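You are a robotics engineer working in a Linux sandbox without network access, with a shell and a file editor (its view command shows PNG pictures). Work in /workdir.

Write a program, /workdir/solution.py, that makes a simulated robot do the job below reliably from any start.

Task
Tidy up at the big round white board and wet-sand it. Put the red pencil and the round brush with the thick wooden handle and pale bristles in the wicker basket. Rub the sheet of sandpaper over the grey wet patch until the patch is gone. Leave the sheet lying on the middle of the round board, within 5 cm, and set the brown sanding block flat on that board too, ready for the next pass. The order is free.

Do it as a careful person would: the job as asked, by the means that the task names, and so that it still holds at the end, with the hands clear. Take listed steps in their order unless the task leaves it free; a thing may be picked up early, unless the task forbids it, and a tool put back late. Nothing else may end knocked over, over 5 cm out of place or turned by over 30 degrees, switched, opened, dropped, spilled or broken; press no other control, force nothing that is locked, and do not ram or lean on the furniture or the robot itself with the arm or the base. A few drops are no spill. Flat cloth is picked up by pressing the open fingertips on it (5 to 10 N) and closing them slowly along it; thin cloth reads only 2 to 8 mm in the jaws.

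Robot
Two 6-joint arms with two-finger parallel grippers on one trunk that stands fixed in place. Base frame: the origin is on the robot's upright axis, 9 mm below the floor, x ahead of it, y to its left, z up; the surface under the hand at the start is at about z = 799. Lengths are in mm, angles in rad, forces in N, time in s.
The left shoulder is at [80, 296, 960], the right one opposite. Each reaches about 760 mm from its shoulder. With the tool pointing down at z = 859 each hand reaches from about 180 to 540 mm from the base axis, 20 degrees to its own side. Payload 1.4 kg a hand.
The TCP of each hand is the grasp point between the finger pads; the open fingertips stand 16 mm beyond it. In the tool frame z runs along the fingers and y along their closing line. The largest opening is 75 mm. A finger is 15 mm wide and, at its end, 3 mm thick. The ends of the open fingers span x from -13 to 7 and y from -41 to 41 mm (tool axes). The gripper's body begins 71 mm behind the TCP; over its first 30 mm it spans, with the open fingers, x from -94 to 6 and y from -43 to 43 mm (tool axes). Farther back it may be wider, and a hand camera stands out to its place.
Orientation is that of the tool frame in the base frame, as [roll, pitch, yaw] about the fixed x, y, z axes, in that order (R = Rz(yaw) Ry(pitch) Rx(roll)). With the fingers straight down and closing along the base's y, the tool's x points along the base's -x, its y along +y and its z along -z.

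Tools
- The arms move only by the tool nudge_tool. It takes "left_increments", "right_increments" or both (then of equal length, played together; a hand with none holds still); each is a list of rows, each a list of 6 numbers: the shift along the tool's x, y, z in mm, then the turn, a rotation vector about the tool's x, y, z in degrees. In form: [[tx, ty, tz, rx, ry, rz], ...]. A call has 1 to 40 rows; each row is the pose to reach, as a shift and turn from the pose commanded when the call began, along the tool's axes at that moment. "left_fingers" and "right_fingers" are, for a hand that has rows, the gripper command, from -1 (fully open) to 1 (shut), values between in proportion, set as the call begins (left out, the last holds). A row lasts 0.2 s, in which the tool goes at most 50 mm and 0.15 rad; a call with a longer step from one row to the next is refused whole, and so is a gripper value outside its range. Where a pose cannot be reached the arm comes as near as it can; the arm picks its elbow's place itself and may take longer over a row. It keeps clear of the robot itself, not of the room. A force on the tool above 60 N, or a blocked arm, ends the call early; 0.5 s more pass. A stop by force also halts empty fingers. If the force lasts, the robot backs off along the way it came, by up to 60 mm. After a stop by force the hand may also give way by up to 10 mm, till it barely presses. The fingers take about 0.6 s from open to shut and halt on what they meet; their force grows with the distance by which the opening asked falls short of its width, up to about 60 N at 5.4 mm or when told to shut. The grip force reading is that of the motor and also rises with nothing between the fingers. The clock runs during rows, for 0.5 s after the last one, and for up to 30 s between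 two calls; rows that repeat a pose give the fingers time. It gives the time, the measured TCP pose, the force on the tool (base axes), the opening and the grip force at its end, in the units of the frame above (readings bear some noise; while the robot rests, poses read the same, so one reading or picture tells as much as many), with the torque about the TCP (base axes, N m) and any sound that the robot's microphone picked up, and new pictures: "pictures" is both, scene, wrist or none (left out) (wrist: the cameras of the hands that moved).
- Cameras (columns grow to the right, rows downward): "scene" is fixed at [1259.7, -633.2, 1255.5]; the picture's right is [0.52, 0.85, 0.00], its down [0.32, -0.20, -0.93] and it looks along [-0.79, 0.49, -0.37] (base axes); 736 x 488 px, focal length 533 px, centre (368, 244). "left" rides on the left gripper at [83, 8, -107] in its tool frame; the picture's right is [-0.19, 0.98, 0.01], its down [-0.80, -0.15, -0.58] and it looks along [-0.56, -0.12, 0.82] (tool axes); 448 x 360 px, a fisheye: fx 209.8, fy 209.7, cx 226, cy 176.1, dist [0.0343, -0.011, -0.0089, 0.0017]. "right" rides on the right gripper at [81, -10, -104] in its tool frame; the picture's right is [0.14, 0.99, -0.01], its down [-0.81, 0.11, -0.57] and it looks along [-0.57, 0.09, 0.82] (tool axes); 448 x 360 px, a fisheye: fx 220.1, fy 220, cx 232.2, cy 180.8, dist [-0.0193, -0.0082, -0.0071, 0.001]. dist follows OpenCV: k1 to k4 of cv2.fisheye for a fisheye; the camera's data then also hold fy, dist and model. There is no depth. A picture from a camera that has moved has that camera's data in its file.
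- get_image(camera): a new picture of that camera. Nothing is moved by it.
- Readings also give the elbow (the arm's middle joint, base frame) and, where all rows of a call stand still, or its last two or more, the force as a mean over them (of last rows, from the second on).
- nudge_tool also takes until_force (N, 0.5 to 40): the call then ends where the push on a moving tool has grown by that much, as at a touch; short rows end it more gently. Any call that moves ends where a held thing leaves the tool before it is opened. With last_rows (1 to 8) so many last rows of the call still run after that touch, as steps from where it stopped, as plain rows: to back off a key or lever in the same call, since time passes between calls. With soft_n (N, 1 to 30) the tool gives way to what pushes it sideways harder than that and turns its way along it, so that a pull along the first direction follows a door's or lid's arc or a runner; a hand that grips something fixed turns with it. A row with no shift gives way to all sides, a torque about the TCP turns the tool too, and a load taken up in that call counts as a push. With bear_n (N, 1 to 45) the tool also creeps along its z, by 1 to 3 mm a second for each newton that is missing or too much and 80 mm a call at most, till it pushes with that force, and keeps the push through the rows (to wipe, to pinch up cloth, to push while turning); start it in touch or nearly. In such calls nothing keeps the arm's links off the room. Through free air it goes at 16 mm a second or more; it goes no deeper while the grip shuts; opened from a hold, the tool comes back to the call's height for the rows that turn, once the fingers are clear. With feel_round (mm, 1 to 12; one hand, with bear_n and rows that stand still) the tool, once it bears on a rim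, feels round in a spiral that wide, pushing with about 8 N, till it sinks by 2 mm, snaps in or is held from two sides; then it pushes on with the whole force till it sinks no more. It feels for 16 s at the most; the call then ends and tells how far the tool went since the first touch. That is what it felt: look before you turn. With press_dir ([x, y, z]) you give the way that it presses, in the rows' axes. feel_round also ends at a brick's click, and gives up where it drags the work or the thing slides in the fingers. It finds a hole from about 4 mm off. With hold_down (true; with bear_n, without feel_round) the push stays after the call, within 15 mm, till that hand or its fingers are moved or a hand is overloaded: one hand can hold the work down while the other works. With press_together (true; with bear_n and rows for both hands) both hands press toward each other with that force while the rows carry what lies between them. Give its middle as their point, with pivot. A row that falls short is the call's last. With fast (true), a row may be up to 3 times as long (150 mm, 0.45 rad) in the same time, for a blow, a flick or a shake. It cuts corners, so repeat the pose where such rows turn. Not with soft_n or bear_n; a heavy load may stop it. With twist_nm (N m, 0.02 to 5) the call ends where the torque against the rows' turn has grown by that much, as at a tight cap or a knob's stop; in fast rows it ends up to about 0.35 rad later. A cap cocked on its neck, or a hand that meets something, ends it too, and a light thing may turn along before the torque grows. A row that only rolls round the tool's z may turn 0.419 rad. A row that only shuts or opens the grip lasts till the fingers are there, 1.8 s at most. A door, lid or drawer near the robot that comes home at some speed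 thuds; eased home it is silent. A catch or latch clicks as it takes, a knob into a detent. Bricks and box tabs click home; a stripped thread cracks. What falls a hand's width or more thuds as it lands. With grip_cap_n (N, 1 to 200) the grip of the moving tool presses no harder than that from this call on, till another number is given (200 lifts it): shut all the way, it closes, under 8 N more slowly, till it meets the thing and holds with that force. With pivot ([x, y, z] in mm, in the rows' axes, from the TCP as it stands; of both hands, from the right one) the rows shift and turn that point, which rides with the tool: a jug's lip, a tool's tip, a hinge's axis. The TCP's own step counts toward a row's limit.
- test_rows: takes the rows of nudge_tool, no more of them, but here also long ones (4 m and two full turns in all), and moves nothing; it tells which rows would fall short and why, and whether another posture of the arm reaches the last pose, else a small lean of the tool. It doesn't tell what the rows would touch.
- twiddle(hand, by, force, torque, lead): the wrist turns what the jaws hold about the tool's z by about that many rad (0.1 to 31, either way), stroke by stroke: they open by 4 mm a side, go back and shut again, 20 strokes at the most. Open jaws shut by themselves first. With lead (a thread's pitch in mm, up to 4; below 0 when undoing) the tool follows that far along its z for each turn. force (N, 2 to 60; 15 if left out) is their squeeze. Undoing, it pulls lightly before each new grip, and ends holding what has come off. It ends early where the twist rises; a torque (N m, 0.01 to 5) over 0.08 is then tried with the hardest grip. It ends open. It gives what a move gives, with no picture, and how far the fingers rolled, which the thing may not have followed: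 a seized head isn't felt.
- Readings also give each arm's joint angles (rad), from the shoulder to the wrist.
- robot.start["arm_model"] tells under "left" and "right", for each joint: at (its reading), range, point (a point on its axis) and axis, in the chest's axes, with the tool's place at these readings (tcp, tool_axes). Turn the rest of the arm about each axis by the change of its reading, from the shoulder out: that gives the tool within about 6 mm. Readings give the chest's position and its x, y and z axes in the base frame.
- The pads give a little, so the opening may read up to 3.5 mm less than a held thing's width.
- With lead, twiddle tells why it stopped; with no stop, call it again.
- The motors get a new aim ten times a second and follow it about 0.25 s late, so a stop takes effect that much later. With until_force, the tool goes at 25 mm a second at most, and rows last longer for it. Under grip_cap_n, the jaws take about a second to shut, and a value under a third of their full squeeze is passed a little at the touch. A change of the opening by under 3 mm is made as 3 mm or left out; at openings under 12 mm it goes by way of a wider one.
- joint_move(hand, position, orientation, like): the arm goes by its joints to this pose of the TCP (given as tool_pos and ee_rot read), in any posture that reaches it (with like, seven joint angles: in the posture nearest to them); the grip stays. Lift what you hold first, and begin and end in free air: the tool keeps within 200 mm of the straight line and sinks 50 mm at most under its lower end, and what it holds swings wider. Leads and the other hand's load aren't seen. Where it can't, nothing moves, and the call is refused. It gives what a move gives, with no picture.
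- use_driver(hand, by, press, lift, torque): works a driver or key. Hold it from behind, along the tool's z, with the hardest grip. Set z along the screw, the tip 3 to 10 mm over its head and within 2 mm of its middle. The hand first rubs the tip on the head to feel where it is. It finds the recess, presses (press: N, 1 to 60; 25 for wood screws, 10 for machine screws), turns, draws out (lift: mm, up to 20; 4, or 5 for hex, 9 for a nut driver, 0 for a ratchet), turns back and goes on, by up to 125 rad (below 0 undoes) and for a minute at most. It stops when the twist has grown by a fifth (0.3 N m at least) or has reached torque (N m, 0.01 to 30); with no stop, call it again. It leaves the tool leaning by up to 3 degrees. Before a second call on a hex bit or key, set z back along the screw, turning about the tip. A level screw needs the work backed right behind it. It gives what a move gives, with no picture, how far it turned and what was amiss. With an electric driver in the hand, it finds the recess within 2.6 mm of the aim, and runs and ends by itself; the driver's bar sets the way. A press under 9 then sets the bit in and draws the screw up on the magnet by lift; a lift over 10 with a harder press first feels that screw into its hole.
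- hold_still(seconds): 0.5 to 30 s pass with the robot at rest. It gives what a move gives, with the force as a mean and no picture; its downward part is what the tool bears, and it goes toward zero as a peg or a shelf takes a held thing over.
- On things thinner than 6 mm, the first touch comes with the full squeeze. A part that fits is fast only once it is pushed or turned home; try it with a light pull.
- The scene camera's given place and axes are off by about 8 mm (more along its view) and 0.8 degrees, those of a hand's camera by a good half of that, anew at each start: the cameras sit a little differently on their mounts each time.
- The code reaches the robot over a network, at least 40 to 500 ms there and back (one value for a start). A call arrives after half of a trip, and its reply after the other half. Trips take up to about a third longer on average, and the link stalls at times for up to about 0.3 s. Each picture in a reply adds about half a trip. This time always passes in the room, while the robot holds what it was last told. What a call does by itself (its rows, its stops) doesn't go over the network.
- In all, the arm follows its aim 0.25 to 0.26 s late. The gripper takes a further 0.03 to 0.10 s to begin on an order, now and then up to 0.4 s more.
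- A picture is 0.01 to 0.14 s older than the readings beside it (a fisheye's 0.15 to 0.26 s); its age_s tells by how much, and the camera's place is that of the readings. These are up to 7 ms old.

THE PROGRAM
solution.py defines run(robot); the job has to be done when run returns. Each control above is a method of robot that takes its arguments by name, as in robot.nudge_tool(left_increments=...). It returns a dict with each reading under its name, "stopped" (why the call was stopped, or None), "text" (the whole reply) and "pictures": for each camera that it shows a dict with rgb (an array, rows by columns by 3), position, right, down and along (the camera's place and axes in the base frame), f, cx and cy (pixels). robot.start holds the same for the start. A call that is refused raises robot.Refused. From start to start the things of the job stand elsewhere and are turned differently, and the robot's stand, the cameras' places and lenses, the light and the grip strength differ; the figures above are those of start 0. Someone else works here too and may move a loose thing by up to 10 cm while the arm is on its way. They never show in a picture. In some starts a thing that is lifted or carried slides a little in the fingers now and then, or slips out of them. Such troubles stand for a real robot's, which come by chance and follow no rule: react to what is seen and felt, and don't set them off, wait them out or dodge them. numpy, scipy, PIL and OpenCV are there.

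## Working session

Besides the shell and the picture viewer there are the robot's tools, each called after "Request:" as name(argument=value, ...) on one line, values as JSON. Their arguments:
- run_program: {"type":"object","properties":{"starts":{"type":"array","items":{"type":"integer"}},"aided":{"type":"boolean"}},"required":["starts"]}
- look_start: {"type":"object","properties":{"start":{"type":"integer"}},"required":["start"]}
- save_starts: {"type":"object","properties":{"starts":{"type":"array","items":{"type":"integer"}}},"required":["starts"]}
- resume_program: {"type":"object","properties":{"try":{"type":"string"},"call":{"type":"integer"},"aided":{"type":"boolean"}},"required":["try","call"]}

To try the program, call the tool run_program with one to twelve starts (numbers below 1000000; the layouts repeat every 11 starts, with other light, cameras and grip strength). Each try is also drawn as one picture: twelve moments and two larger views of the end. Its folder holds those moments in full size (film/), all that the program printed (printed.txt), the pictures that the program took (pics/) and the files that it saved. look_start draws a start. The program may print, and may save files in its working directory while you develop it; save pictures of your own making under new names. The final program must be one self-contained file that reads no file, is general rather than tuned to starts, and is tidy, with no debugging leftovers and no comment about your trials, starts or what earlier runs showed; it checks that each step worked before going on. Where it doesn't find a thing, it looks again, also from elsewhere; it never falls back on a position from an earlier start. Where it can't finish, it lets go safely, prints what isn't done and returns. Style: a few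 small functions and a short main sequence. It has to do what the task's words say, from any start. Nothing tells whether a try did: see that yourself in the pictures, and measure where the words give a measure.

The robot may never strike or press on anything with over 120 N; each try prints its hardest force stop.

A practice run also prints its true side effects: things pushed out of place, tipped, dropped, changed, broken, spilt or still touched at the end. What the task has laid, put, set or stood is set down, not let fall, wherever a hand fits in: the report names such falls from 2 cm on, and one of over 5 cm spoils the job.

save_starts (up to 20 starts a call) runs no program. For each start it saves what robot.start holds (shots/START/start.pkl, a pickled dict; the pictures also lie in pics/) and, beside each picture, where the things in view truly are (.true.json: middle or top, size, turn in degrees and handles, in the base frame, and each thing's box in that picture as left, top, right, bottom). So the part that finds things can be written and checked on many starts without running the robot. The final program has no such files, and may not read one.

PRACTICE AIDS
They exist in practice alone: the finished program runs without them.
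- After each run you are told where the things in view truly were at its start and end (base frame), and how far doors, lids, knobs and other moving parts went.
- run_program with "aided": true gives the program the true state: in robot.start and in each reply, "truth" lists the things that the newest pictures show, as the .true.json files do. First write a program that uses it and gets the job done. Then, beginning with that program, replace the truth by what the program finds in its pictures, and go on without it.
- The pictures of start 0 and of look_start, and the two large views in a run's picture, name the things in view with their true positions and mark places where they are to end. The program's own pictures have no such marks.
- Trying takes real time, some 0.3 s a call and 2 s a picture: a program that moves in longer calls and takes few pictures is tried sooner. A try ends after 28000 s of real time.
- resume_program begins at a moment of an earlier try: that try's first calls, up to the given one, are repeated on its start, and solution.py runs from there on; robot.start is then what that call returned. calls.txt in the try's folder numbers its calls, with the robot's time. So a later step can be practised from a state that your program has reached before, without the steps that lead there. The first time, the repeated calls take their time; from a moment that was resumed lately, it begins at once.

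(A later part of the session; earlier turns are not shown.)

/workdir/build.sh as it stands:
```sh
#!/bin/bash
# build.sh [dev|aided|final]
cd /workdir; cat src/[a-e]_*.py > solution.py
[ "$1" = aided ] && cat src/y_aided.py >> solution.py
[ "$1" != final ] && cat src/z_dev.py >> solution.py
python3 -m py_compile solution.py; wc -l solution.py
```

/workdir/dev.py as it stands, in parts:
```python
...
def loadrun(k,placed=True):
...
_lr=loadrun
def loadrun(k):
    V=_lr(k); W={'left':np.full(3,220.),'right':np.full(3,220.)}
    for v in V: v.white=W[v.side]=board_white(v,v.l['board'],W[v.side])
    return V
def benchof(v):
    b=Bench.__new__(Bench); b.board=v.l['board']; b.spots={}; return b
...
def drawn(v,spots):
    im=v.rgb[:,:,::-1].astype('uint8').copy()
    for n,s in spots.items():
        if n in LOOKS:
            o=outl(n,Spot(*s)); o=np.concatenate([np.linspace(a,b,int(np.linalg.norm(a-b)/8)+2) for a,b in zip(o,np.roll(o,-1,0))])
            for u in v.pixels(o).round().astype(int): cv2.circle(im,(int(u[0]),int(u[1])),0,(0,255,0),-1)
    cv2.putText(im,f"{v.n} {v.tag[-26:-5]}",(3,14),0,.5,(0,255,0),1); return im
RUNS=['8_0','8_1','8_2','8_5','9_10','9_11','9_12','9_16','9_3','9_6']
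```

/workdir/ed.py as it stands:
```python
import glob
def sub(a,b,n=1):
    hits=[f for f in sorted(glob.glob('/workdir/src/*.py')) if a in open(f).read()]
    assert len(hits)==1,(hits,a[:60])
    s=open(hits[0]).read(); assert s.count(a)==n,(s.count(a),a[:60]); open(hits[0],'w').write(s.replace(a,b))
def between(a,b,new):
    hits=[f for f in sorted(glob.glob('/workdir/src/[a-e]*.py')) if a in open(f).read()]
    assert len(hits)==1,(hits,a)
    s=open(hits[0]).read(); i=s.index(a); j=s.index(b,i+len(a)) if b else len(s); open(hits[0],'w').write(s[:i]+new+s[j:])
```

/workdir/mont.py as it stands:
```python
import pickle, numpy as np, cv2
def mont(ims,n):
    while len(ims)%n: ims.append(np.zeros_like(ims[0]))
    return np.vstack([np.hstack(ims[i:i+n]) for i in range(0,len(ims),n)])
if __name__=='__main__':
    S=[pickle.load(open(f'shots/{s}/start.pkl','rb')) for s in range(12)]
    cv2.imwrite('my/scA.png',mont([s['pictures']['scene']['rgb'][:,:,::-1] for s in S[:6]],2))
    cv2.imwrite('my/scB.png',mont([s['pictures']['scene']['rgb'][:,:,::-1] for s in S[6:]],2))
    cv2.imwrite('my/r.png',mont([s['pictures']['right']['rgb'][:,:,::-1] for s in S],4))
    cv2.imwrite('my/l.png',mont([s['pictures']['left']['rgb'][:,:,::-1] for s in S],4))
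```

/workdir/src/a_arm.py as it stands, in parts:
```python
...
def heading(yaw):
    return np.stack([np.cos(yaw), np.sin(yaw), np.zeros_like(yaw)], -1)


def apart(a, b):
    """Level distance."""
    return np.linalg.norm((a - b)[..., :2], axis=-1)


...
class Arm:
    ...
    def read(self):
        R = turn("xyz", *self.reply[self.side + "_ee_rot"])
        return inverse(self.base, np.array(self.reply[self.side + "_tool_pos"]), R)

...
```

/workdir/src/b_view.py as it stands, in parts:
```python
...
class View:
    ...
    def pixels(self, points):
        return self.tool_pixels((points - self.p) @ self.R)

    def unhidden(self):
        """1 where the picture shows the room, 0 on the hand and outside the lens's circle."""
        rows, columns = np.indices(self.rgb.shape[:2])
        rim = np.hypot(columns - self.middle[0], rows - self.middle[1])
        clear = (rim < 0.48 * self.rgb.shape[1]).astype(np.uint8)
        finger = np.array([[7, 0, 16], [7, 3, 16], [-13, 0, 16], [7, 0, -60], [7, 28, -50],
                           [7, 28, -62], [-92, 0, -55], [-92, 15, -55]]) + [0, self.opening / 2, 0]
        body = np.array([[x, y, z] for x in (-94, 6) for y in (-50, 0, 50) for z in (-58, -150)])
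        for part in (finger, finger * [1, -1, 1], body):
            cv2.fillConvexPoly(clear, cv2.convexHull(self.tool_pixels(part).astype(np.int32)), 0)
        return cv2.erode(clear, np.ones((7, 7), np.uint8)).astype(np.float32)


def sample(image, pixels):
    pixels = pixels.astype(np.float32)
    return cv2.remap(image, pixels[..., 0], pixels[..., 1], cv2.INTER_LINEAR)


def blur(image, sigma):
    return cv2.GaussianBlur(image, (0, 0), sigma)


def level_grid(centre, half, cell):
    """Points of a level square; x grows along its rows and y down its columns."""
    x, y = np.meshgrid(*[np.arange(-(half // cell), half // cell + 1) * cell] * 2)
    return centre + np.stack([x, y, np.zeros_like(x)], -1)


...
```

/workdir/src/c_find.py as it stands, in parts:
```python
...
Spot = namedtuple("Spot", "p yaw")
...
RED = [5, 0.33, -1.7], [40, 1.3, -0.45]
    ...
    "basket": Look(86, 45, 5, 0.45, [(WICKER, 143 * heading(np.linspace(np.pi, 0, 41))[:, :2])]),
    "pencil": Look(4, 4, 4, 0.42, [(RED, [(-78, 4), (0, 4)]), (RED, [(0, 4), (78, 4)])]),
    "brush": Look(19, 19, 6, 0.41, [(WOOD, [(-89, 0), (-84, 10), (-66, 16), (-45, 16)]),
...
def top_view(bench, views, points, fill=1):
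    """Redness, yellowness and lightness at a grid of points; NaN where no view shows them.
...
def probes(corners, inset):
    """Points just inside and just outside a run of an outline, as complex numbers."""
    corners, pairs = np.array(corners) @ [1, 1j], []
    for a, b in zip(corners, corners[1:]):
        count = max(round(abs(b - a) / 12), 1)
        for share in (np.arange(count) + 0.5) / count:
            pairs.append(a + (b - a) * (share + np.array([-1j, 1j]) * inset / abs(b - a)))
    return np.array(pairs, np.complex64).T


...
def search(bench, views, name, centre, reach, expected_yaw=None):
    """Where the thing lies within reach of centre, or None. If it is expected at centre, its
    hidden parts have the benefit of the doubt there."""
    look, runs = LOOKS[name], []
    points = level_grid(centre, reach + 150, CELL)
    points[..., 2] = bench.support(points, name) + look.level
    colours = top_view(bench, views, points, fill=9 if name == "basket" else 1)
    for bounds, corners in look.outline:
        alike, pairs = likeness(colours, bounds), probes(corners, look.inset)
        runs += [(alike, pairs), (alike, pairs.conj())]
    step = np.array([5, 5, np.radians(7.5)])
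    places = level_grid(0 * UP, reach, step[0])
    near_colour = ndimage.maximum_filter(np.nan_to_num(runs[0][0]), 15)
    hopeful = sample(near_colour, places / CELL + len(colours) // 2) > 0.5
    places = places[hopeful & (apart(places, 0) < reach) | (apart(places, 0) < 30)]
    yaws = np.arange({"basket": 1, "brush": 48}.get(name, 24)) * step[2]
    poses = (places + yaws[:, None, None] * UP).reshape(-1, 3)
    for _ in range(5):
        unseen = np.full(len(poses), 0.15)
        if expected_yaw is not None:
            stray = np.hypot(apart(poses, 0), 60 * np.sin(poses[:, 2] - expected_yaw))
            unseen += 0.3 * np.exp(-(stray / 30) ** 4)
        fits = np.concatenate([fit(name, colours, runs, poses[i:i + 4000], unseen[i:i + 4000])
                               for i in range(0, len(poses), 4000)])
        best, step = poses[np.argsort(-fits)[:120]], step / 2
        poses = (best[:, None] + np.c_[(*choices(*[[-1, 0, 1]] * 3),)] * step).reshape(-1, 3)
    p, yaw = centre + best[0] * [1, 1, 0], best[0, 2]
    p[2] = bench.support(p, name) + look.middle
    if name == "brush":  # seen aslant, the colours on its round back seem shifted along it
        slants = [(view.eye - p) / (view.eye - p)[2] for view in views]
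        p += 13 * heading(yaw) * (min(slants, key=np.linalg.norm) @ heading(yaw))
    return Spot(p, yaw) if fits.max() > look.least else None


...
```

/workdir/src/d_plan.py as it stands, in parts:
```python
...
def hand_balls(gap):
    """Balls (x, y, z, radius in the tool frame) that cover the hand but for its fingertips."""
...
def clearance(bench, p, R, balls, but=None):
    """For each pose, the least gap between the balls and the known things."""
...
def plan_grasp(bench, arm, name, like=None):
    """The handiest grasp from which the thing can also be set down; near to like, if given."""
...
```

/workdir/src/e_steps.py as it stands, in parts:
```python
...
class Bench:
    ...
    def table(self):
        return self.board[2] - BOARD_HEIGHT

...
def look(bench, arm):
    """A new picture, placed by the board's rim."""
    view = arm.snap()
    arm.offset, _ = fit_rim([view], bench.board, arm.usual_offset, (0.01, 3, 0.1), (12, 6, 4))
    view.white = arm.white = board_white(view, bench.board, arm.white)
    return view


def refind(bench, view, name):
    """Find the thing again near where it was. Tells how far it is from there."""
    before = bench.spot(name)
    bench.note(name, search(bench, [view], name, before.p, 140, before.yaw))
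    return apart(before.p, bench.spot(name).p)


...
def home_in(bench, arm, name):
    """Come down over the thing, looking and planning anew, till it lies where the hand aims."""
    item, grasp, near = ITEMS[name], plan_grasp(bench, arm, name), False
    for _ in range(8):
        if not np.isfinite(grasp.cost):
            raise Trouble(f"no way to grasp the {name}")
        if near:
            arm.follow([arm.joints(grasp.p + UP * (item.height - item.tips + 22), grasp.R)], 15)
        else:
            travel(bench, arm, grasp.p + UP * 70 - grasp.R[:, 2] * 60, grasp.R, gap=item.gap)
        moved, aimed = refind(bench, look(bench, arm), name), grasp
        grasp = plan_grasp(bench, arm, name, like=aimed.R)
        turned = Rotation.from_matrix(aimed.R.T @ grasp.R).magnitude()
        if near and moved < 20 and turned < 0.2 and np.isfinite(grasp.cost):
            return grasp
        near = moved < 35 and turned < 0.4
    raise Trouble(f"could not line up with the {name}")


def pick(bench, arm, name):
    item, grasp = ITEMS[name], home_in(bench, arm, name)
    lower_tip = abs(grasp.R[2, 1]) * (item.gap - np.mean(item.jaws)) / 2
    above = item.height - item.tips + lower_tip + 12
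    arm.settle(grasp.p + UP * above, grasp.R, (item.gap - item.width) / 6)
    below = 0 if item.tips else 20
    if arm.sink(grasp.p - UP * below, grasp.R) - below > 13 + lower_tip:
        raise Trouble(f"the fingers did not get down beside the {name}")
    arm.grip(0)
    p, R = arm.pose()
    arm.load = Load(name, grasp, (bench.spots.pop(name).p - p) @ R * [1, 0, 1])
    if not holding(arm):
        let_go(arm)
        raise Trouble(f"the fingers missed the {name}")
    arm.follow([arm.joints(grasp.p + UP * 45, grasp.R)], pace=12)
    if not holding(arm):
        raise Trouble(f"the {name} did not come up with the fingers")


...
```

Request:
run_program(starts=[10,1,7])

```text
start 10: the program ran to its end; ended at 342 s after 189 calls; force stops 0; side effects: none; picture: runs/010_start10/film.png
truly, at the start (base frame, mm): pencil middle [445.0, -217.0, 810.0], turned 4.0 degrees; wicker basket middle [382.0, 117.0, 826.0], turned 6.0 degrees; round wax brush middle [532.0, -43.0, 799.0], turned 78.0 degrees; 220-grit sandpaper middle [318.0, -390.0, 806.0], its own corners [[374.0, -462.0, 806.0], [377.0, -322.0, 806.0], [262.0, -319.0, 806.0], [259.0, -459.0, 806.0]], 100% lying open; round board middle [433.0, -367.0, 793.0], turned 84.0 degrees; sanding block middle [297.0, -97.0, 796.0], turned 168.0 degrees; wood primer tin lid middle [471.0, 315.0, 881.0], turned 42.0 degrees; wax tin middle [414.0, 354.0, 913.0], turned 76.0 degrees; wood primer tin middle [471.0, 315.0, 830.0], turned 42.0 degrees; wax tin lid middle [414.0, 354.0, 945.0], turned 76.0 degrees; top coat tin lid middle [395.0, 392.0, 881.0], turned 64.0 degrees; top coat tin middle [395.0, 392.0, 830.0], turned 64.0 degrees; teal paint jar lid middle [549.0, 364.0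, 837.0], turned 61.0 degrees; teal paint jar middle [549.0, 364.0, 811.0], turned 61.0 degrees; dark wax jar lid middle [442.0, 483.0, 852.0], turned -109.0 degrees; spray bottle middle [646.0, 90.0, 857.0], turned 84.0 degrees
truly, at the end (base frame, mm): pencil middle [375.0, 122.0, 804.0], turned 159.0 degrees; wicker basket middle [367.0, 125.0, 826.0], turned 5.0 degrees; round wax brush middle [360.0, 123.0, 819.0], turned 59.0 degrees; 220-grit sandpaper middle [423.0, -358.0, 806.0], its own corners [[425.0, -448.0, 806.0], [511.0, -338.0, 806.0], [421.0, -267.0, 806.0], [334.0, -378.0, 806.0]], 100% lying open; round board middle [433.0, -367.0, 793.0], turned 84.0 degrees; sanding block middle [353.0, -495.0, 821.0], turned 149.0 degrees; wax tin lid middle [414.0, 354.0, 945.0], turned 76.0 degrees; top coat tin lid middle [395.0, 392.0, 881.0], turned 64.0 degrees; wax tin middle [414.0, 354.0, 913.0], turned 76.0 degrees; top coat tin middle [395.0, 392.0, 830.0], turned 64.0 degrees; dark wax jar lid middle [442.0, 483.0, 852.0], turned -109.0 degrees; wood primer tin lid middle [471.0, 315.0, 881.0], turned 42.0 degrees; dark wax jar middle [442.0, 483.0, 819.0], turned -109.0 degrees; wood primer tin middle [471.0, 315.0, 830.0], turned 42.0 degrees; teal paint jar lid middle [549.0, 364.0, 837.0], turned 61.0 degrees; white paint jar lid middle [618.0, 651.0, 868.0], turned 81.0 degrees
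truly, parts that move: dryer heat switch slides from 0 (shut) to 14 (open) mm: 14 at the start, 14 to 14 on the way, 14 at the end; dryer speed switch slides from 0 (shut) to 14 (open) mm: 0 at the start, 0 to 0 on the way, 0 at the end; spray trigger turns from 0 (shut) to 18 (open) degrees: -0 at the start, -0 to -0 on the way, -0 at the end
Looking again: the fingers did not get down beside the brush
Done: put the pencil in the basket
Done: put the round brush in the basket
Done: sand the wet patch away
Done: leave the sheet on the middle of the board
Done: set the sanding block on the board

start 1: the program ran to its end; ended at 280 s after 167 calls; force stops 0; side effects: none; picture: runs/010_start1/film.png
truly, at the start (base frame, mm): pencil middle [495.0, -595.0, 822.0], turned -2.0 degrees; wicker basket middle [423.0, -253.0, 839.0], turned 89.0 degrees; round wax brush middle [523.0, -451.0, 812.0], turned 164.0 degrees; 220-grit sandpaper middle [361.0, -761.0, 819.0], its own corners [[416.0, -832.0, 819.0], [421.0, -693.0, 819.0], [306.0, -689.0, 819.0], [301.0, -829.0, 819.0]], 100% lying open; round board middle [476.0, -738.0, 806.0], turned 84.0 degrees; sanding block middle [336.0, -444.0, 808.0], turned -179.0 degrees; cotton rag middle [466.0, 418.0, 794.0], its own corners [[579.0, 295.0, 794.0], [588.0, 520.0, 796.0], [367.0, 532.0, 794.0], [358.0, 307.0, 794.0]], 100% lying open; dark wax jar lid middle [483.0, 124.0, 861.0], turned -125.0 degrees; dark wax jar middle [483.0, 124.0, 829.0], turned -125.0 degrees; white paint jar lid middle [643.0, 221.0, 881.0], turned 55.0 degrees; white paint jar middle [643.0, 221.0, 839.0], turned 55.0 degrees; top coat tin lid middle [442.0, 22.0, 893.0], turned 64.0 degrees; top coat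 tin middle [442.0, 22.0, 843.0], turned 64.0 degrees; rinse pot middle [672.0, 424.0, 847.0], turned 84.0 degrees; wax tin middle [460.0, -16.0, 925.0], turned 76.0 degrees; wax tin lid middle [460.0, -16.0, 958.0], turned 76.0 degrees
truly, at the end (base frame, mm): pencil middle [422.0, -248.0, 821.0], turned 33.0 degrees; wicker basket middle [425.0, -246.0, 839.0], turned 85.0 degrees; round wax brush middle [419.0, -230.0, 835.0], turned -151.0 degrees; 220-grit sandpaper middle [472.0, -721.0, 819.0], its own corners [[537.0, -784.0, 819.0], [521.0, -645.0, 819.0], [407.0, -658.0, 819.0], [423.0, -797.0, 819.0]], 100% lying open; round board middle [476.0, -738.0, 806.0], turned 84.0 degrees; sanding block middle [332.0, -745.0, 833.0], turned 91.0 degrees; wax tin lid middle [460.0, -16.0, 958.0], turned 76.0 degrees; wax tin middle [460.0, -16.0, 925.0], turned 76.0 degrees; top coat tin lid middle [442.0, 22.0, 893.0], turned 64.0 degrees; wood primer tin lid middle [518.0, -56.0, 893.0], turned 42.0 degrees; top coat tin middle [442.0, 22.0, 843.0], turned 64.0 degrees; wood primer tin middle [518.0, -56.0, 843.0], turned 42.0 degrees; cotton rag middle [466.0, 418.0, 794.0], its own corners [[579.0, 295.0, 794.0], [588.0, 520.0, 796.0], [367.0, 532.0, 794.0], [358.0, 307.0, 794.0]], 100% lying open; dark wax jar lid middle [483.0, 124.0, 861.0], turned -125.0 degrees; dark wax jar middle [483.0, 124.0, 829.0], turned -125.0 degrees; teal paint jar lid middle [595.0, 21.0, 850.0], turned 83.0 degrees
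truly, parts that move: spray trigger turns from 0 (shut) to 18 (open) degrees: -0 at the start, -0 to -0 on the way, -0 at the end; dryer heat switch slides from 0 (shut) to 14 (open) mm: 14 at the start, 14 to 14 on the way, 14 at the end; dryer speed switch slides from 0 (shut) to 14 (open) mm: 0 at the start, 0 to 0 on the way, 0 at the end
Done: put the pencil in the basket
Done: put the round brush in the basket
Done: sand the wet patch away
Done: leave the sheet on the middle of the board
Done: set the sanding block on the board

start 7: the program ran to its end; ended at 685 s after 319 calls; force stops 0; side effects: none; picture: runs/010_start7/film.png
truly, at the start (base frame, mm): pencil middle [504.0, -128.0, 825.0], turned 24.0 degrees; wicker basket middle [348.0, 150.0, 842.0], turned -12.0 degrees; round wax brush middle [572.0, 26.0, 815.0], turned -97.0 degrees; 220-grit sandpaper middle [387.0, -343.0, 822.0], its own corners [[452.0, -407.0, 822.0], [437.0, -268.0, 822.0], [323.0, -280.0, 822.0], [337.0, -419.0, 822.0]], 100% lying open; round board middle [499.0, -306.0, 809.0], turned 92.0 degrees; sanding block middle [329.0, -52.0, 812.0], turned -173.0 degrees; wood primer tin lid middle [450.0, 376.0, 897.0], turned 50.0 degrees; wood primer tin middle [450.0, 376.0, 846.0], turned 50.0 degrees; wax tin middle [388.0, 408.0, 929.0], turned 84.0 degrees; wax tin lid middle [388.0, 408.0, 961.0], turned 84.0 degrees; spray bottle middle [651.0, 175.0, 873.0], turned 92.0 degrees; top coat tin middle [365.0, 443.0, 846.0], turned 72.0 degrees; teal paint jar lid middle [530.0, 509.0, 853.0], turned 81.0 degrees; spray head middle [660.0, 175.0, 960.0], turned 92.0 degrees; teal paint jar middle [530.0, 509.0, 827.0], turned 81.0 degrees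; spray trigger middle [686.0, 176.0, 940.0], turned to -0.0 degrees (shut 0.0, open 18.0)
truly, at the end (base frame, mm): pencil middle [502.0, -61.0, 800.0], turned -7.0 degrees; wicker basket middle [344.0, 147.0, 842.0], turned -13.0 degrees; round wax brush middle [348.0, 149.0, 835.0], turned -149.0 degrees; 220-grit sandpaper middle [489.0, -293.0, 822.0], its own corners [[543.0, -365.0, 822.0], [549.0, -225.0, 822.0], [434.0, -221.0, 822.0], [429.0, -361.0, 822.0]], 100% lying open; round board middle [499.0, -306.0, 809.0], turned 92.0 degrees; sanding block middle [372.0, -381.0, 837.0], turned 121.0 degrees; wax tin lid middle [388.0, 408.0, 961.0], turned 84.0 degrees; wax tin middle [388.0, 408.0, 929.0], turned 84.0 degrees; top coat tin lid middle [365.0, 443.0, 897.0], turned 72.0 degrees; dark wax jar lid middle [354.0, 536.0, 864.0], turned -126.0 degrees; wood primer tin lid middle [450.0, 376.0, 897.0], turned 50.0 degrees; top coat tin middle [365.0, 443.0, 846.0], turned 72.0 degrees; dark wax jar middle [354.0, 536.0, 832.0], turned -126.0 degrees; wood primer tin middle [450.0, 376.0, 846.0], turned 50.0 degrees; teal paint jar lid middle [530.0, 509.0, 853.0], turned 81.0 degrees; white paint jar lid middle [514.0, 740.0, 884.0], turned 151.0 degrees
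truly, parts that move: spray trigger turns from 0 (shut) to 18 (open) degrees: -0 at the start, -0 to -0 on the way, -0 at the end; dryer heat switch slides from 0 (shut) to 14 (open) mm: 14 at the start, 14 to 14 on the way, 14 at the end; dryer speed switch slides from 0 (shut) to 14 (open) mm: 0 at the start, 0 to 0 on the way, 0 at the end; dryer fan turns from 0 (shut) to 360 (open) degrees: -0 at the start, -0 to -0 on the way, -0 at the end
Looking again: could not line up with the pencil
Looking again: could not line up with the pencil
Looking again: could not line up with the pencil
Looking again: could not line up with the pencil
Looking again: the brush was not found
NOT done: put the pencil in the basket
Done: put the round brush in the basket
Done: sand the wet patch away
Done: leave the sheet on the middle of the board
Done: set the sanding block on the board
```

```bash
cd /workdir && grep "^# \(search\|find_\|home_in\)" runs/010_start7/out.txt | cut -c3-130 | head -42; echo; grep "^# \(search brush\|search basket\|find_patch\|home_in\|cpu\)" runs/010_start10/out.txt | cut -c3-130
```

```text
search basket v2 reach 700 fit 0.76 [333.4 152.6 837.6] -2 from centre [-144.7  457.5]
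search sheet v2 reach 700 fit 0.71 [ 368.7 -343.6  817.6] 97 from centre [-109.4  -38.8]
search block v2 reach 700 fit 0.67 [309.1 -50.8 807.6] 6 from centre [-169.1  254.1]
search pencil v2 reach 70 fit 0.01 NONE
search pencil v2 reach 700 fit 0.78 [ 497.2 -119.   821.6] 25 from centre [ 19.1 185.9]
search brush v2 reach 70 fit 0.17 NONE
search brush v2 reach 700 fit 0.55 [559.3  30.9 811.6] 266 from centre [ 81.2 335.8]
find_bottle Spot(p=array([633.1, 175.1, 907.6]), yaw=0.0)
find_patch Disc(p=array([ 402. , -197.1,  817.6]), radius=32.01955032348633)
search pencil v7 reach 140 fit 0.83 [ 503.1 -120.2  821.6] 24 from centre [ 5.9 -1.2]
search pencil v8 reach 140 fit 0.63 [ 468.4 -136.1  821.6] 25 from centre [-34.7 -15.9]
search pencil v9 reach 140 fit 0.83 [ 500.  -120.8  821.6] 24 from centre [31.6 15.3]
search pencil v10 reach 140 fit 0.82 [ 502.5 -120.2  821.6] 23 from centre [2.5 0.6]
search pencil v11 reach 140 fit 0.62 [ 470.9 -134.6  821.6] 24 from centre [-31.6 -14.4]
search pencil v12 reach 140 fit 0.65 [ 509.7 -114.9  821.6] 25 from centre [38.8 19.7]
search pencil v13 reach 140 fit 0.81 [ 510.3 -117.1  821.6] 24 from centre [ 0.6 -2.2]
search pencil v14 reach 140 fit 0.63 [ 482.5 -128.6  821.6] 24 from centre [-27.8 -11.6]
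home_in TROUBLE could not line up with the pencil
search basket v17 reach 700 fit 0.72 [323.2 153.1 841.4] 1 from centre [-153.1  458.4]
search sheet v17 reach 700 fit 0.71 [ 368.5 -343.8  821.4] 97 from centre [-107.8  -38.4]
search block v17 reach 700 fit 0.69 [307.5 -50.9 811.4] 7 from centre [-168.8  254.4]
search pencil v17 reach 70 fit 0.01 NONE
search pencil v17 reach 700 fit 0.74 [ 476.3 -128.8  825.4] 24 from centre [  0.  176.6]
search brush v17 reach 70 fit 0.14 NONE
search brush v17 reach 700 fit 0.53 [560.1  25.  815.4] 262 from centre [ 83.8 330.3]
find_bottle Spot(p=array([631.3, 169.7, 911.4]), yaw=0.0)
find_patch Disc(p=array([ 401.3, -196. ,  821.4]), radius=30.336660385131836)
search pencil v22 reach 140 fit 0.83 [ 502.5 -120.6  825.4] 24 from centre [26.2  8.1]
search pencil v23 reach 140 fit 0.63 [ 470.7 -135.   825.4] 24 from centre [-31.9 -14.4]
search pencil v24 reach 140 fit 0.65 [ 509.7 -115.   825.4] 24 from centre [39.1 20. ]
search pencil v25 reach 140 fit 0.81 [ 499.7 -121.3  825.4] 23 from centre [-10.   -6.2]
search pencil v26 reach 140 fit 0.64 [ 467.2 -136.3  825.4] 25 from centre [-32.5 -15. ]
search pencil v27 reach 140 fit 0.83 [ 499.4 -120.9  825.4] 24 from centre [32.2 15.3]
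search pencil v28 reach 140 fit 0.82 [ 508.5 -117.5  825.4] 25 from centre [9.1 3.4]
search pencil v29 reach 140 fit 0.65 [ 480.  -129.4  825.4] 23 from centre [-28.4 -11.9]
home_in TROUBLE could not line up with the pencil
search basket v32 reach 700 fit 0.77 [329.8 153.  838.6] 1 from centre [-147.8  458.1]
search sheet v32 reach 700 fit 0.70 [ 367.9 -343.5  818.6] 97 from centre [-109.7  -38.4]
search block v32 reach 700 fit 0.67 [307.9 -50.7 808.6] 7 from centre [-169.7  254.4]
search pencil v32 reach 70 fit 0.01 NONE
search pencil v32 reach 700 fit 0.67 [ 472.3 -129.8  822.6] 25 from centre [ -5.3 175.3]
search brush v32 reach 70 fit 0.15 NONE

search basket v2 reach 700 fit 0.73 [386.6 120.6 826.9] 7 from centre [-67.2 487.5]
search brush v2 reach 70 fit 0.12 NONE
search brush v2 reach 700 fit 0.53 [560.7 -37.2 800.9] 77 from centre [106.9 329.7]
find_patch Disc(p=array([ 391. , -247.1,  806.9]), radius=33.150814056396484)
home_in pencil right cost 0.2 [ 454.4 -217.5  822.9] zaxis [  0.   0. -57.] pitch 0
search basket v10 reach 140 fit 0.57 [398.8 125.3 826.9] 5 from centre [12.2  4.7]
search brush v12 reach 140 fit 0.60 [550.3 -29.1 800.9] 81 from centre [-10.4   8.1]
search brush v13 reach 140 fit 0.59 [548.7 -23.1 800.9] 78 from centre [-1.7  6. ]
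home_in brush right cost 6.1 [539.6 -67.  800.4] zaxis [  7.7  13.5 -54.8] pitch 15
search basket v16 reach 700 fit 0.62 [377.4 128.6 828.7] 4 from centre [-76.9 494.7]
search brush v16 reach 70 fit 0.19 NONE
search brush v16 reach 700 fit 0.52 [550.4 -48.  802.7] 80 from centre [ 96.1 318. ]
find_patch Disc(p=array([ 390. , -250. ,  808.7]), radius=29.208189010620117)
search brush v21 reach 140 fit 0.63 [550.8 -31.3 802.7] 80 from centre [ 0.3 16.7]
search brush v22 reach 140 fit 0.61 [549.8 -30.  802.7] 77 from centre [-0.9  1.4]
home_in brush right cost 2.6 [546.5 -43.8 803.4] zaxis [ 12.7  12.2 -54.2] pitch 15
search basket v23 reach 140 fit 0.58 [376.8 131.4 828.7] -0 from centre [-0.6  2.8]
search brush v24 reach 70 fit 0.74 [383.4 141.5 816.7] 60 from centre [ 6.6 10.1]
find_patch None
home_in block right cost 0.0 [324.3 -93.3 805.7] zaxis [  0.  -0. -57.] pitch 0
search basket v36 reach 700 fit 0.73 [375.8 128.6 829.2] -4 from centre [-78.4 495.9]
find_patch None
cpu 34.205691154
```

```bash
cd /workdir && cat > t6.py <<'E'
exec(open('dev.py').read())
ims=[]
for a in sys.argv[1:]:
    k,ns=a.split(':'); V=loadrun(k)
    for i in map(int,ns.split(',')): ims.append(drawn(V[i],V[min(i+1,len(V)-1)].l['spots']))
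cv2.imwrite('my/a.png',mont(ims,3))
E
python3 t6.py 10_7:7,8,12 10_10:10,12,13; grep -n -B9 "did not\|clear_hands" runs/010_start10/out.txt | head -14 | cut -c1-140; cat > t8.py <<'E'
exec(open('dev.py').read())
V=loadrun('10_10'); v=V[14]; b=benchof(V[13]); b.spots={k:Spot(*x) for k,x in v.l['spots'].items()}
a=V[13].arm; a.offset=V[13].l['usual']
for bas in ([398.8,125.3],[386.6,120.6]):
    b.spots['basket']=Spot(np.r_[bas,827],0)
    g=plan_grasp(b,a,'brush',V[13].R); B=hand_balls(64); print(g.cost,g.p,np.array([clearance(b,g.p,g.R,B[i:i+1],'brush') for i in range(len(B))]))
E
python3 t8.py
```

```text
1:  r clear_hands/rise t2 [ 398.9 -297.4 1023.2] e [ 0.7  0.3 -5.8] F [0.4, 1.1, -2.8] w 75.0 
2:  l clear_hands/rise t4 [ 387.7  223.8 1023.7] e [ 0.1 -0.4 -5.3] F [-2.5, 1.0, -3.1] w 75.0 
--
84-  r do_chores/carry/pick/sink t98 [539.3 -67.1 846.2] e [ 0.1 -1.   4.3] F [1.9, 0.6, 1.6] w 64.1 
85-  r do_chores/carry/pick/sink t99 [540.2 -67.1 842.6] e [ 0.9 -1.   5.6] F [3.1, -0.8, 2.3] w 64.1 
86-  r do_chores/carry/pick/sink t100 [540.5 -66.7 837.3] e [ 1.5 -0.7  5.3] F [2.0, 0.6, 1.0] w 64.1 
87-  r do_chores/carry/pick/sink t101 [539.4 -67.3 830.9] e [ 0.6 -1.2  3.9] F [1.5, 0.0, 1.3] w 64.1 
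88-  r do_chores/carry/pick/sink t102 [541.6 -66.  830.3] e [2.9 0.1 8.1] F [1.2, 0.9, 2.2] w 64.1 
89-  r do_chores/carry/pick/sink t103 [540.2 -66.8 823.2] e [ 2.3 -0.4  6.1] F [3.3, 0.8, 1.3] w 64.1 
90-  r do_chores/carry/pick/sink t104 [539.9 -66.9 819.1] e [ 2.3 -0.3  6.9] F [2.0, 0.1, 1.6] w 64.1 
91-  r do_chores/carry/pick/sink t105 [540.  -67.1 817.3] e [ 2.5 -0.4 10.2] F [4.3, 0.7, 3.4] w 64.1 
92-  r do_chores/carry/pick/sink t106 [540.  -67.2 817. ] e [ 2.7 -0.4 14.9] F [9.2, 3.3, 7.0] w 64.1 
93:  r clear_hands/rise t109 [ 467.  -101.5 1025.4] e [ 4.2  1.6 -3.8] F [6.8, 3.1, 4.5] w 64.1 
--
6.093210649208486 [539.6 -67.  800.4] [21.7 37.  39.5 53.8 29.1 11.6 58.9 44.  29.3 27.8 42.9 46.5 61.8 70.7 73.3 63.9 87.5 73.1 53.  90.  69.3 79.3]
5.476812724972304 [539.6 -67.  800.4] [21.7 37.  39.5 53.8 32.4 16.6 58.9 46.9 33.  27.8 42.9 46.5 61.8 70.7 73.3 63.9 89.9 79.2 53.  90.  72.3 81.4]
```

View /workdir/my/a.png

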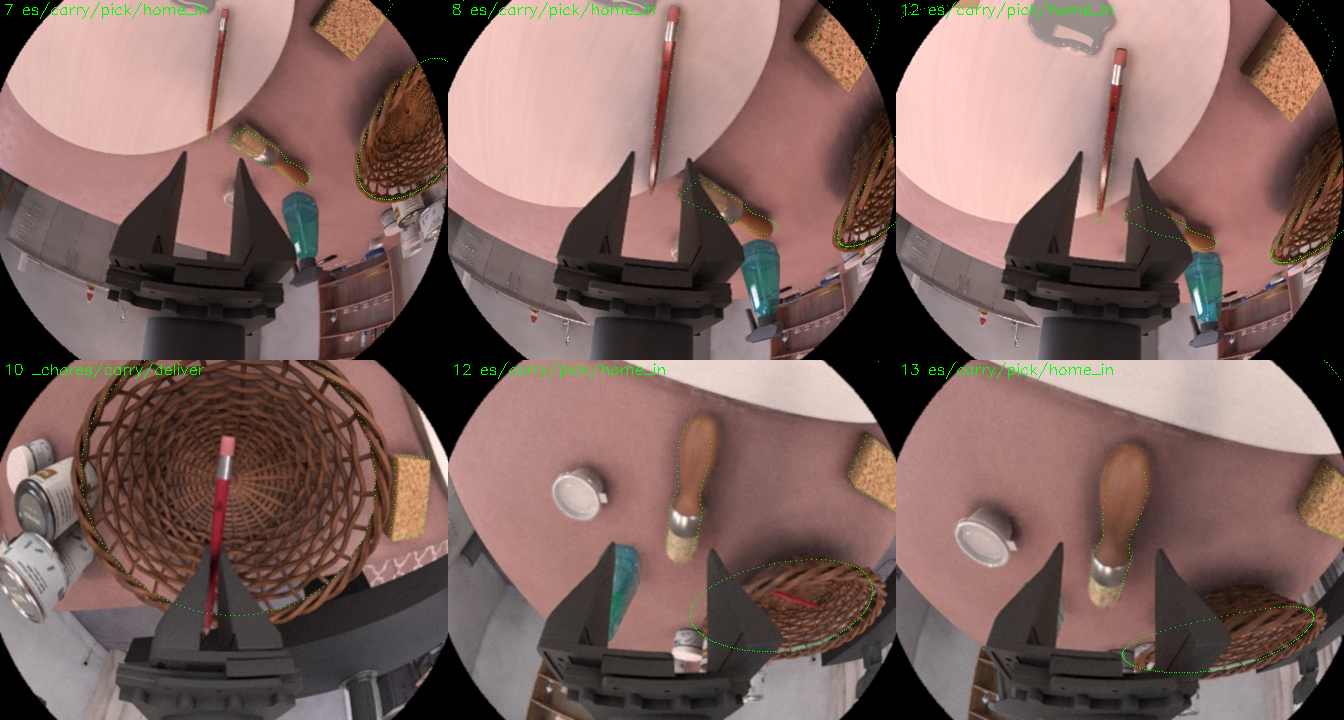

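```bash
cd /workdir && cat > t8.py <<'E'
exec(open('dev.py').read())
ims=[]
for k in ['9_10','9_11','9_12','9_3','9_6','8_0']:
    V=loadrun(k); b=benchof(V[0]); s=search(b,V[:7],'basket',b.board,700); b.spots['basket']=s
    print(k,V[7].l['TR']['wicker basket'])
    vs=[v for v in V if apart(v.eye,s.p)<330 and v.n<15]
    ang=np.linspace(0,6.28,120)
    L=[blur(np.log(cv2.erode(cv2.dilate(v.rgb.sum(2),np.ones((1,1))),np.ones((1,1)))+20),.8) for v in vs]
    def sc(x):
        t=0
        for v,l in zip(vs,L):
            c=np.r_[s.p[:2]+x[:2],b.table()+x[3]]
            a=v.pixels(c+heading(ang)*x[2]); n=(np.roll(a,-1,0)-np.roll(a,1,0))@[[0,1],[-1,0]]; n/=np.linalg.norm(n,axis=1,keepdims=True)+1e-9
            w=sample(v.clear,a[None])[0]; t+=(w*np.tanh(2*(np.minimum(sample(l,(a+2*n)[None]),sample(l,(a+5*n)[None]))-sample(l,(a-2*n)[None])))[0]).sum()
        return t
    rs=np.random.RandomState(0); X=rs.uniform([-8,-8,135,75],[8,8,160,105],(400,4))
    for it in range(5):
        f=np.array([sc(x) for x in X]); e=X[np.argsort(-f)[:12]]; X=np.r_[e,e.mean(0)+rs.randn(100,4)*e.std(0)]
    print(len(vs),e[0])
    if len(ims)<6:
      for v in [V[6],V[10],V[12]]:
        im=drawn(v,{}); 
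        for u in v.pixels(np.r_[s.p[:2]+e[0,:2],b.table()+e[0,3]]+heading(ang)*e[0,2]).round().astype(int): cv2.circle(im,(int(u[0]),int(u[1])),1,(0,255,0),-1)
        ims.append(im)
cv2.imwrite('my/a.png',mont(ims,3))
E
python3 t8.py; grep -B2 "pick/grip" runs/010_start10/out.txt | cut -c1-130 | sed -n 5,7p; ls runs/010_start10/film
```

```text
9_10 {'name': 'wicker basket', 'centre': [382.0, 117.0, 826.0], 'size': [286.0, 279.0, 91.0], 'yaw': 6.0, 'tilt': 0, 'foot_top_z': [781.0, 872.0], 't': 34.7}
5 [  8.9   7.6 156.5  78.7]
9_11 {'name': 'wicker basket', 'centre': [392.0, 159.0, 845.0], 'size': [286.0, 279.0, 91.0], 'yaw': 98.0, 'tilt': 0, 'foot_top_z': [799.0, 890.0], 't': 35.0}
9 [ -0.9   0.4 145.   89.3]
9_12 {'name': 'wicker basket', 'centre': [423.0, -253.0, 839.0], 'size': [286.0, 279.0, 91.0], 'yaw': 89.0, 'tilt': 0, 'foot_top_z': [793.0, 884.0], 't': 35.0}
10 [  3.2   0.1 147.7  81.9]
9_3 {'name': 'wicker basket', 'centre': [349.0, 119.0, 838.0], 'size': [286.0, 279.0, 91.0], 'yaw': 80.0, 'tilt': 0, 'foot_top_z': [793.0, 884.0], 't': 34.7}
9 [  2.6  -0.3 147.2  82.7]
9_6 {'name': 'wicker basket', 'centre': [392.0, 181.0, 835.0], 'size': [286.0, 279.0, 91.0], 'yaw': 89.0, 'tilt': 0, 'foot_top_z': [790.0, 881.0], 't': 31.7}
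7 [ -0.2   1.  145.5  88.2]
8_0 {'name': 'wicker basket', 'centre': [392.0, 159.0, 845.0], 'size': [286.0, 279.0, 91.0], 'yaw': 98.0, 'tilt': 0, 'foot_top_z': [799.0, 890.0], 't': 32.0}
9 [ -1.5   1.1 144.9  89.8]
  r do_chores/carry/pick/sink t168 [548.6 -42.9 816.1] e [ 4.9  1.3 14.4] F [1.5, 0.3, 6.7] w 64.0 
  r do_chores/carry/pick/sink t169 [548.7 -42.7 815.8] e [ 5.1  1.6 19. ] F [2.9, 2.2, 6.5] w 64.0 
  r do_chores/carry/pick/grip t171 [547.2 -41.3 813.7] e [ 3.5  2.9 16.9] F [5.6, 2.6, 4.9] w 31.8 
00_0s.png
01_17s.png
02_46s.png
03_69s.png
04_91s.png
05_109s.png
06_129s.png
07_161s.png
08_190s.png
09_254s.png
10_300s.png
11_342s.png
```

```bash
cd /workdir && cat > t8.py <<'E'
exec(open('dev.py').read())
for k in RUNS[4:]:
    V=_lr(k); last=None; o=k
    for v in V:
        t=v.l['TR'].get('wicker basket')
        if t and (last is None or np.abs(np.subtract(t['centre'],last)).max()>0.5): o+=f" | {v.n} {v.tag[-22:-5]} {t['centre'][:2]} {t['yaw']}"; last=t['centre']
    print(o)
V=loadrun('10_10'); b=benchof(V[0])
for i in (0,1,4,5,6,10,11,12,13):
    s=search(b,[V[i]],'basket',np.array([386,120,827.]),60); print(i,s and s.p)
E
python3 t8.py; grep "deliver" runs/010_start10/out.txt | head -20 | cut -c20-130
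```

```text
9_10 | 0 survey/ [382.0, 117.0] 6.0 | 11 carry [383.0, 116.0] 6.0
9_11 | 0 survey/ [392.0, 159.0] 98.0 | 11 carry [393.0, 155.0] 98.0 | 19 carry [390.0, 154.0] 98.0
9_12 | 0 survey/ [423.0, -253.0] 89.0 | 16 carry [423.0, -254.0] 89.0
9_16 | 0 survey/ [427.0, 73.0] 96.0 | 11 carry [427.0, 74.0] 96.0 | 16 carry [433.0, 76.0] 98.0
9_3 | 0 survey/ [349.0, 119.0] 80.0 | 11 carry [350.0, 118.0] 81.0
9_6 | 0 survey/ [392.0, 181.0] 89.0
0 [383.5 116.6 826.9]
1 [388.5 122.5 826.9]
4 [391.9 105.3 826.9]
5 [403.8 113.1 826.9]
6 [396.6 112.2 826.9]
10 [393.8 123.8 826.9]
11 [384.1 129.4 826.9]
12 None
13 None
/deliver/travel t69 [381.  118.2 933.8] e [-1.8 -1.   1. ] F [1.0, 0.9, 0.6] w 6.4 
/deliver/look/snap t70 [380.9 118.2 933.7] e [-1.9 -1.   0.9] F [-2.1, -2.3, 0.0] w 6.4 
/deliver/set_down t73 [397.1 124.5 859.6] e [2.2 0.9 6.4] F [1.8, 3.3, 2.1] w 6.4 
/deliver/set_down/sink t74 [396.9 125.1 857.2] e [2.9 1.8 8.9] F [2.9, 3.7, 1.6] w 6.4 
/deliver/set_down/sink t75 [398.  125.7 853.8] e [ 4.   2.5 10.3] F [0.4, 0.2, 2.1] w 6.4 
/deliver/set_down/sink t76 [397.7 124.9 848.8] e [ 3.7  1.7 10.3] F [0.8, 0.6, 1.6] w 6.4 
/deliver/set_down/sink t77 [396.7 124.1 843.5] e [ 3.8  1.3 10.1] F [0.0, 0.6, 1.5] w 6.4 
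/deliver/set_down/sink t78 [396.9 123.8 841.4] e [ 4.7  1.3 13. ] F [1.5, 0.0, 4.5] w 6.4 
/deliver/set_down/sink t78 [396.8 123.8 841.2] e [ 4.7  1.4 17.8] F [4.5, 4.4, 6.6] w 6.4 
/deliver/set_down/let_go t80 [397.3 123.6 841.7] e [2.4 1.3 4.6] F [1.6, 1.6, 1.5] w 6.4 
/deliver/set_down/let_go/grip t82 [397.3 123.6 841.7] e [2.4 1.3 4.6] F [-0.4, 0.7, 1.0] w 22.5 
/deliver/set_down/let_go t84 [393.2 118.5 864. ] e [ -2.   -4.4 -12.1] F [0.5, 0.6, -1.9] w 22.5 
/deliver/set_down/let_go/rise t86 [388.4 117.  945.7] e [ -0.5   2.  -10.6] F [4.3, 4.6, 0.4] w 22.5 
/deliver/travel t177 [370.  116.5 934.9] e [-1.8 -2.5 -7.3] F [-0.4, -1.0, -2.2] w 31.6 
/deliver/look/snap t178 [370.  116.5 934.9] e [-1.8 -2.5 -7.3] F [0.2, -1.1, -2.8] w 31.6 
/deliver/set_down t180 [370.9 118.6 858.3] e [-0.3 -3.  -4. ] F [3.8, 5.5, 0.0] w 26.7 
/deliver/set_down/sink t181 [371.7 120.3 856.1] e [ 0.4 -2.4 -1.4] F [3.5, 3.3, 0.6] w 26.7 
/deliver/set_down/sink t182 [371.1 118.9 847.9] e [-0.1 -4.3 -4.4] F [3.3, 2.7, 0.6] w 26.7 
/deliver/set_down/sink t183 [371.  122.4 847. ] e [-0.  -1.8 -0.6] F [2.7, 2.4, 0.8] w 26.7 
/deliver/set_down/sink t184 [371.  122.1 840.1] e [-0.1 -1.8 -2.4] F [-0.2, -1.0, -1.2] w 26.7 
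```

```bash
cd /workdir && python3 - <<'E'
from ed import *
sub("[(RED, [(-78, 4), (0, 4)]), (RED, [(0, 4), (78, 4)])]","[(RED, [(-66, 4), (0, 4)]), (RED, [(0, 4), (66, 4)])]")
sub("count = max(round(abs(b - a) / 12), 1)","count = max(round(abs(b - a) / (2 * inset)), 1)")
sub('''        unseen = np.full(len(poses), 0.15)
        if expected_yaw is not None:
            stray = np.hypot(apart(poses, 0), 60 * np.sin(poses[:, 2] - expected_yaw))
            unseen += 0.3 * np.exp(-(stray / 30) ** 4)
''','''        stray = np.full(len(poses), 100.0)
        if expected_yaw is not None:
            stray = np.hypot(apart(poses, 0), 60 * np.sin(poses[:, 2] - expected_yaw))
        unseen = 0.15 + 0.3 * np.exp(-(stray / 30) ** 4)
''')
sub('''        best, step = poses[np.argsort(-fits)[:120]], step / 2
''','''        rank = fits * (1 - 0.003 * np.clip(stray, 10, 50))
        best, step = poses[np.argsort(-rank)[:120]], step / 2
''')
sub('''If it is expected at centre, its
    hidden parts have the benefit of the doubt there."""''','''If it is expected at centre, that
    place has the benefit of the doubt."""''')
sub('''        moved, aimed = refind(bench, look(bench, arm), name), grasp
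        grasp = plan_grasp(bench, arm, name, like=aimed.R)
        turned = Rotation.from_matrix(aimed.R.T @ grasp.R).magnitude()
        if near and moved < 20 and turned < 0.2 and np.isfinite(grasp.cost):
            return grasp
        near = moved < 35 and turned < 0.4
''','''        refind(bench, look(bench, arm), name)
        aimed, grasp = grasp, plan_grasp(bench, arm, name, like=grasp.R)
        along, across, _ = abs((grasp.p - aimed.p) @ aimed.R)
        turned = Rotation.from_matrix(aimed.R.T @ grasp.R).magnitude()
        if near and along < 45 and across < 12 and turned < 0.2 and np.isfinite(grasp.cost):
            return grasp
        near = along < 60 and across < 30 and turned < 0.4
''')
sub("- below > 13 + lower_tip:","- below > 23 - item.tips + lower_tip:")
E
cat > fin.py <<'E'
exec(open('dev.py').read())
# final state of each try: board and basket from the last survey, patch zone from the last close view
ims=[]
for d in sorted(sum([glob.glob('runs/%03d_start*'%int(a)) for a in sys.argv[1:]],[])):
    k=d[5:8]+'_'+d.split('start')[1]; V=loadrun(k); b=benchof(V[-1]); row=[]
    def tv(vs,c,half,n=210):
        c=np.nan_to_num(top_view(b,vs,level_grid(c,half,half/(n/2))),nan=-9); g=c[...,2]; r=g+c[...,0]
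        return cv2.resize((np.exp(np.dstack([(r+g)/2-c[...,1],g,r]))*230).clip(0,255).astype('uint8').transpose(1,0,2)[::-1,::-1],(n,n))
    P=[v.l['spots']['patch'][0]-v.l['board'] for v in V if 'patch' in v.l['spots']][0]
    row=[tv(V[-5:],b.board,250),tv(V[-5:],b.board+P,60),tv(V[-2:],np.r_[V[-1].l['spots']['basket'][0][:2],b.table()+25],160)]
    im=np.hstack(row); cv2.putText(im,k,(213,14),0,.5,(0,120,0),1); ims.append(im)
cv2.imwrite('my/a.png',mont(ims,2))
E
python3 fin.py 10; grep "^# search brush.*700" runs/010_start7/out.txt | cut -c3-90; grep -h "^# find_patch" runs/010_start{1,7}/out.txt | cut -c3-80 | uniq | tail -9; bash build.sh dev
```

```text
search brush v2 reach 700 fit 0.55 [559.3  30.9 811.6] 266 from centre [ 81.2 335.8]
search brush v17 reach 700 fit 0.53 [560.1  25.  815.4] 262 from centre [ 83.8 330.3]
search brush v32 reach 700 fit 0.59 [555.4  20.4 812.6] 268 from centre [ 77.8 325.5]
search brush v47 reach 700 fit 0.56 [558.7  30.9 814.2] 265 from centre [ 81.6 336.2]
search brush v62 reach 700 fit 0.49 [ 323.8 -797.2  815. ] 12 from centre [-152.9 -492.1
search brush v70 reach 700 fit 0.59 [556.4  18.4 813.5] 268 from centre [ 78.5 323.7]
find_patch Disc(p=array([ 402. , -197.1,  817.6]), radius=32.01955032348633)
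find_patch Disc(p=array([ 401.3, -196. ,  821.4]), radius=30.336660385131836)
find_patch Disc(p=array([ 398.5, -193.6,  818.6]), radius=32.96393585205078)
find_patch Disc(p=array([ 405.4, -198.2,  820.2]), radius=35.168968200683594)
find_patch Disc(p=array([ 401.4, -195.6,  821. ]), radius=30.481243133544922)
find_patch Disc(p=array([ 398. , -196.9,  819.5]), radius=33.31009292602539)
find_patch None
find_patch Disc(p=array([ 432.3, -183.3,  818.5]), radius=27.95094871520996)
find_patch None
1075 solution.py
```

View /workdir/my/a.png

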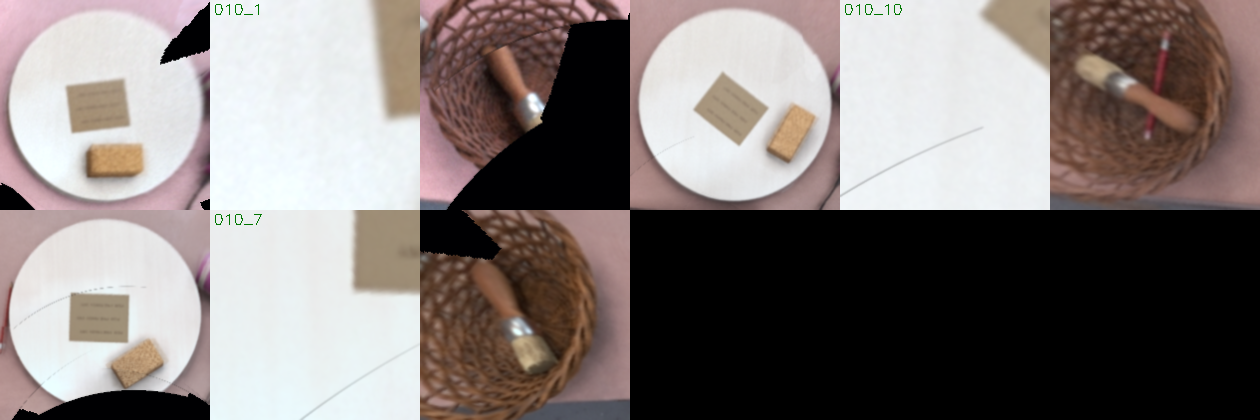

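```bash
cd /workdir && python3 - <<'E'
from ed import *
sub("cv2.erode(clear, np.ones((7, 7), np.uint8)).astype","cv2.erode(clear, np.ones((7, 7), np.uint8), borderValue=0).astype")
sub('''        stray = np.full(len(poses), 100.0)
        if expected_yaw is not None:
            stray = np.hypot(apart(poses, 0), 60 * np.sin(poses[:, 2] - expected_yaw))
        unseen = 0.15 + 0.3 * np.exp(-(stray / 30) ** 4)
''','''        stray, unseen = apart(poses, 0) / 12, np.full(len(poses), 0.15)
        if expected_yaw is not None:
            stray = np.hypot(apart(poses, 0), 60 * np.sin(poses[:, 2] - expected_yaw))
            unseen += 0.3 * np.exp(-(stray / 30) ** 4)
''')
E
bash build.sh dev
```

```text
1075 solution.py
```

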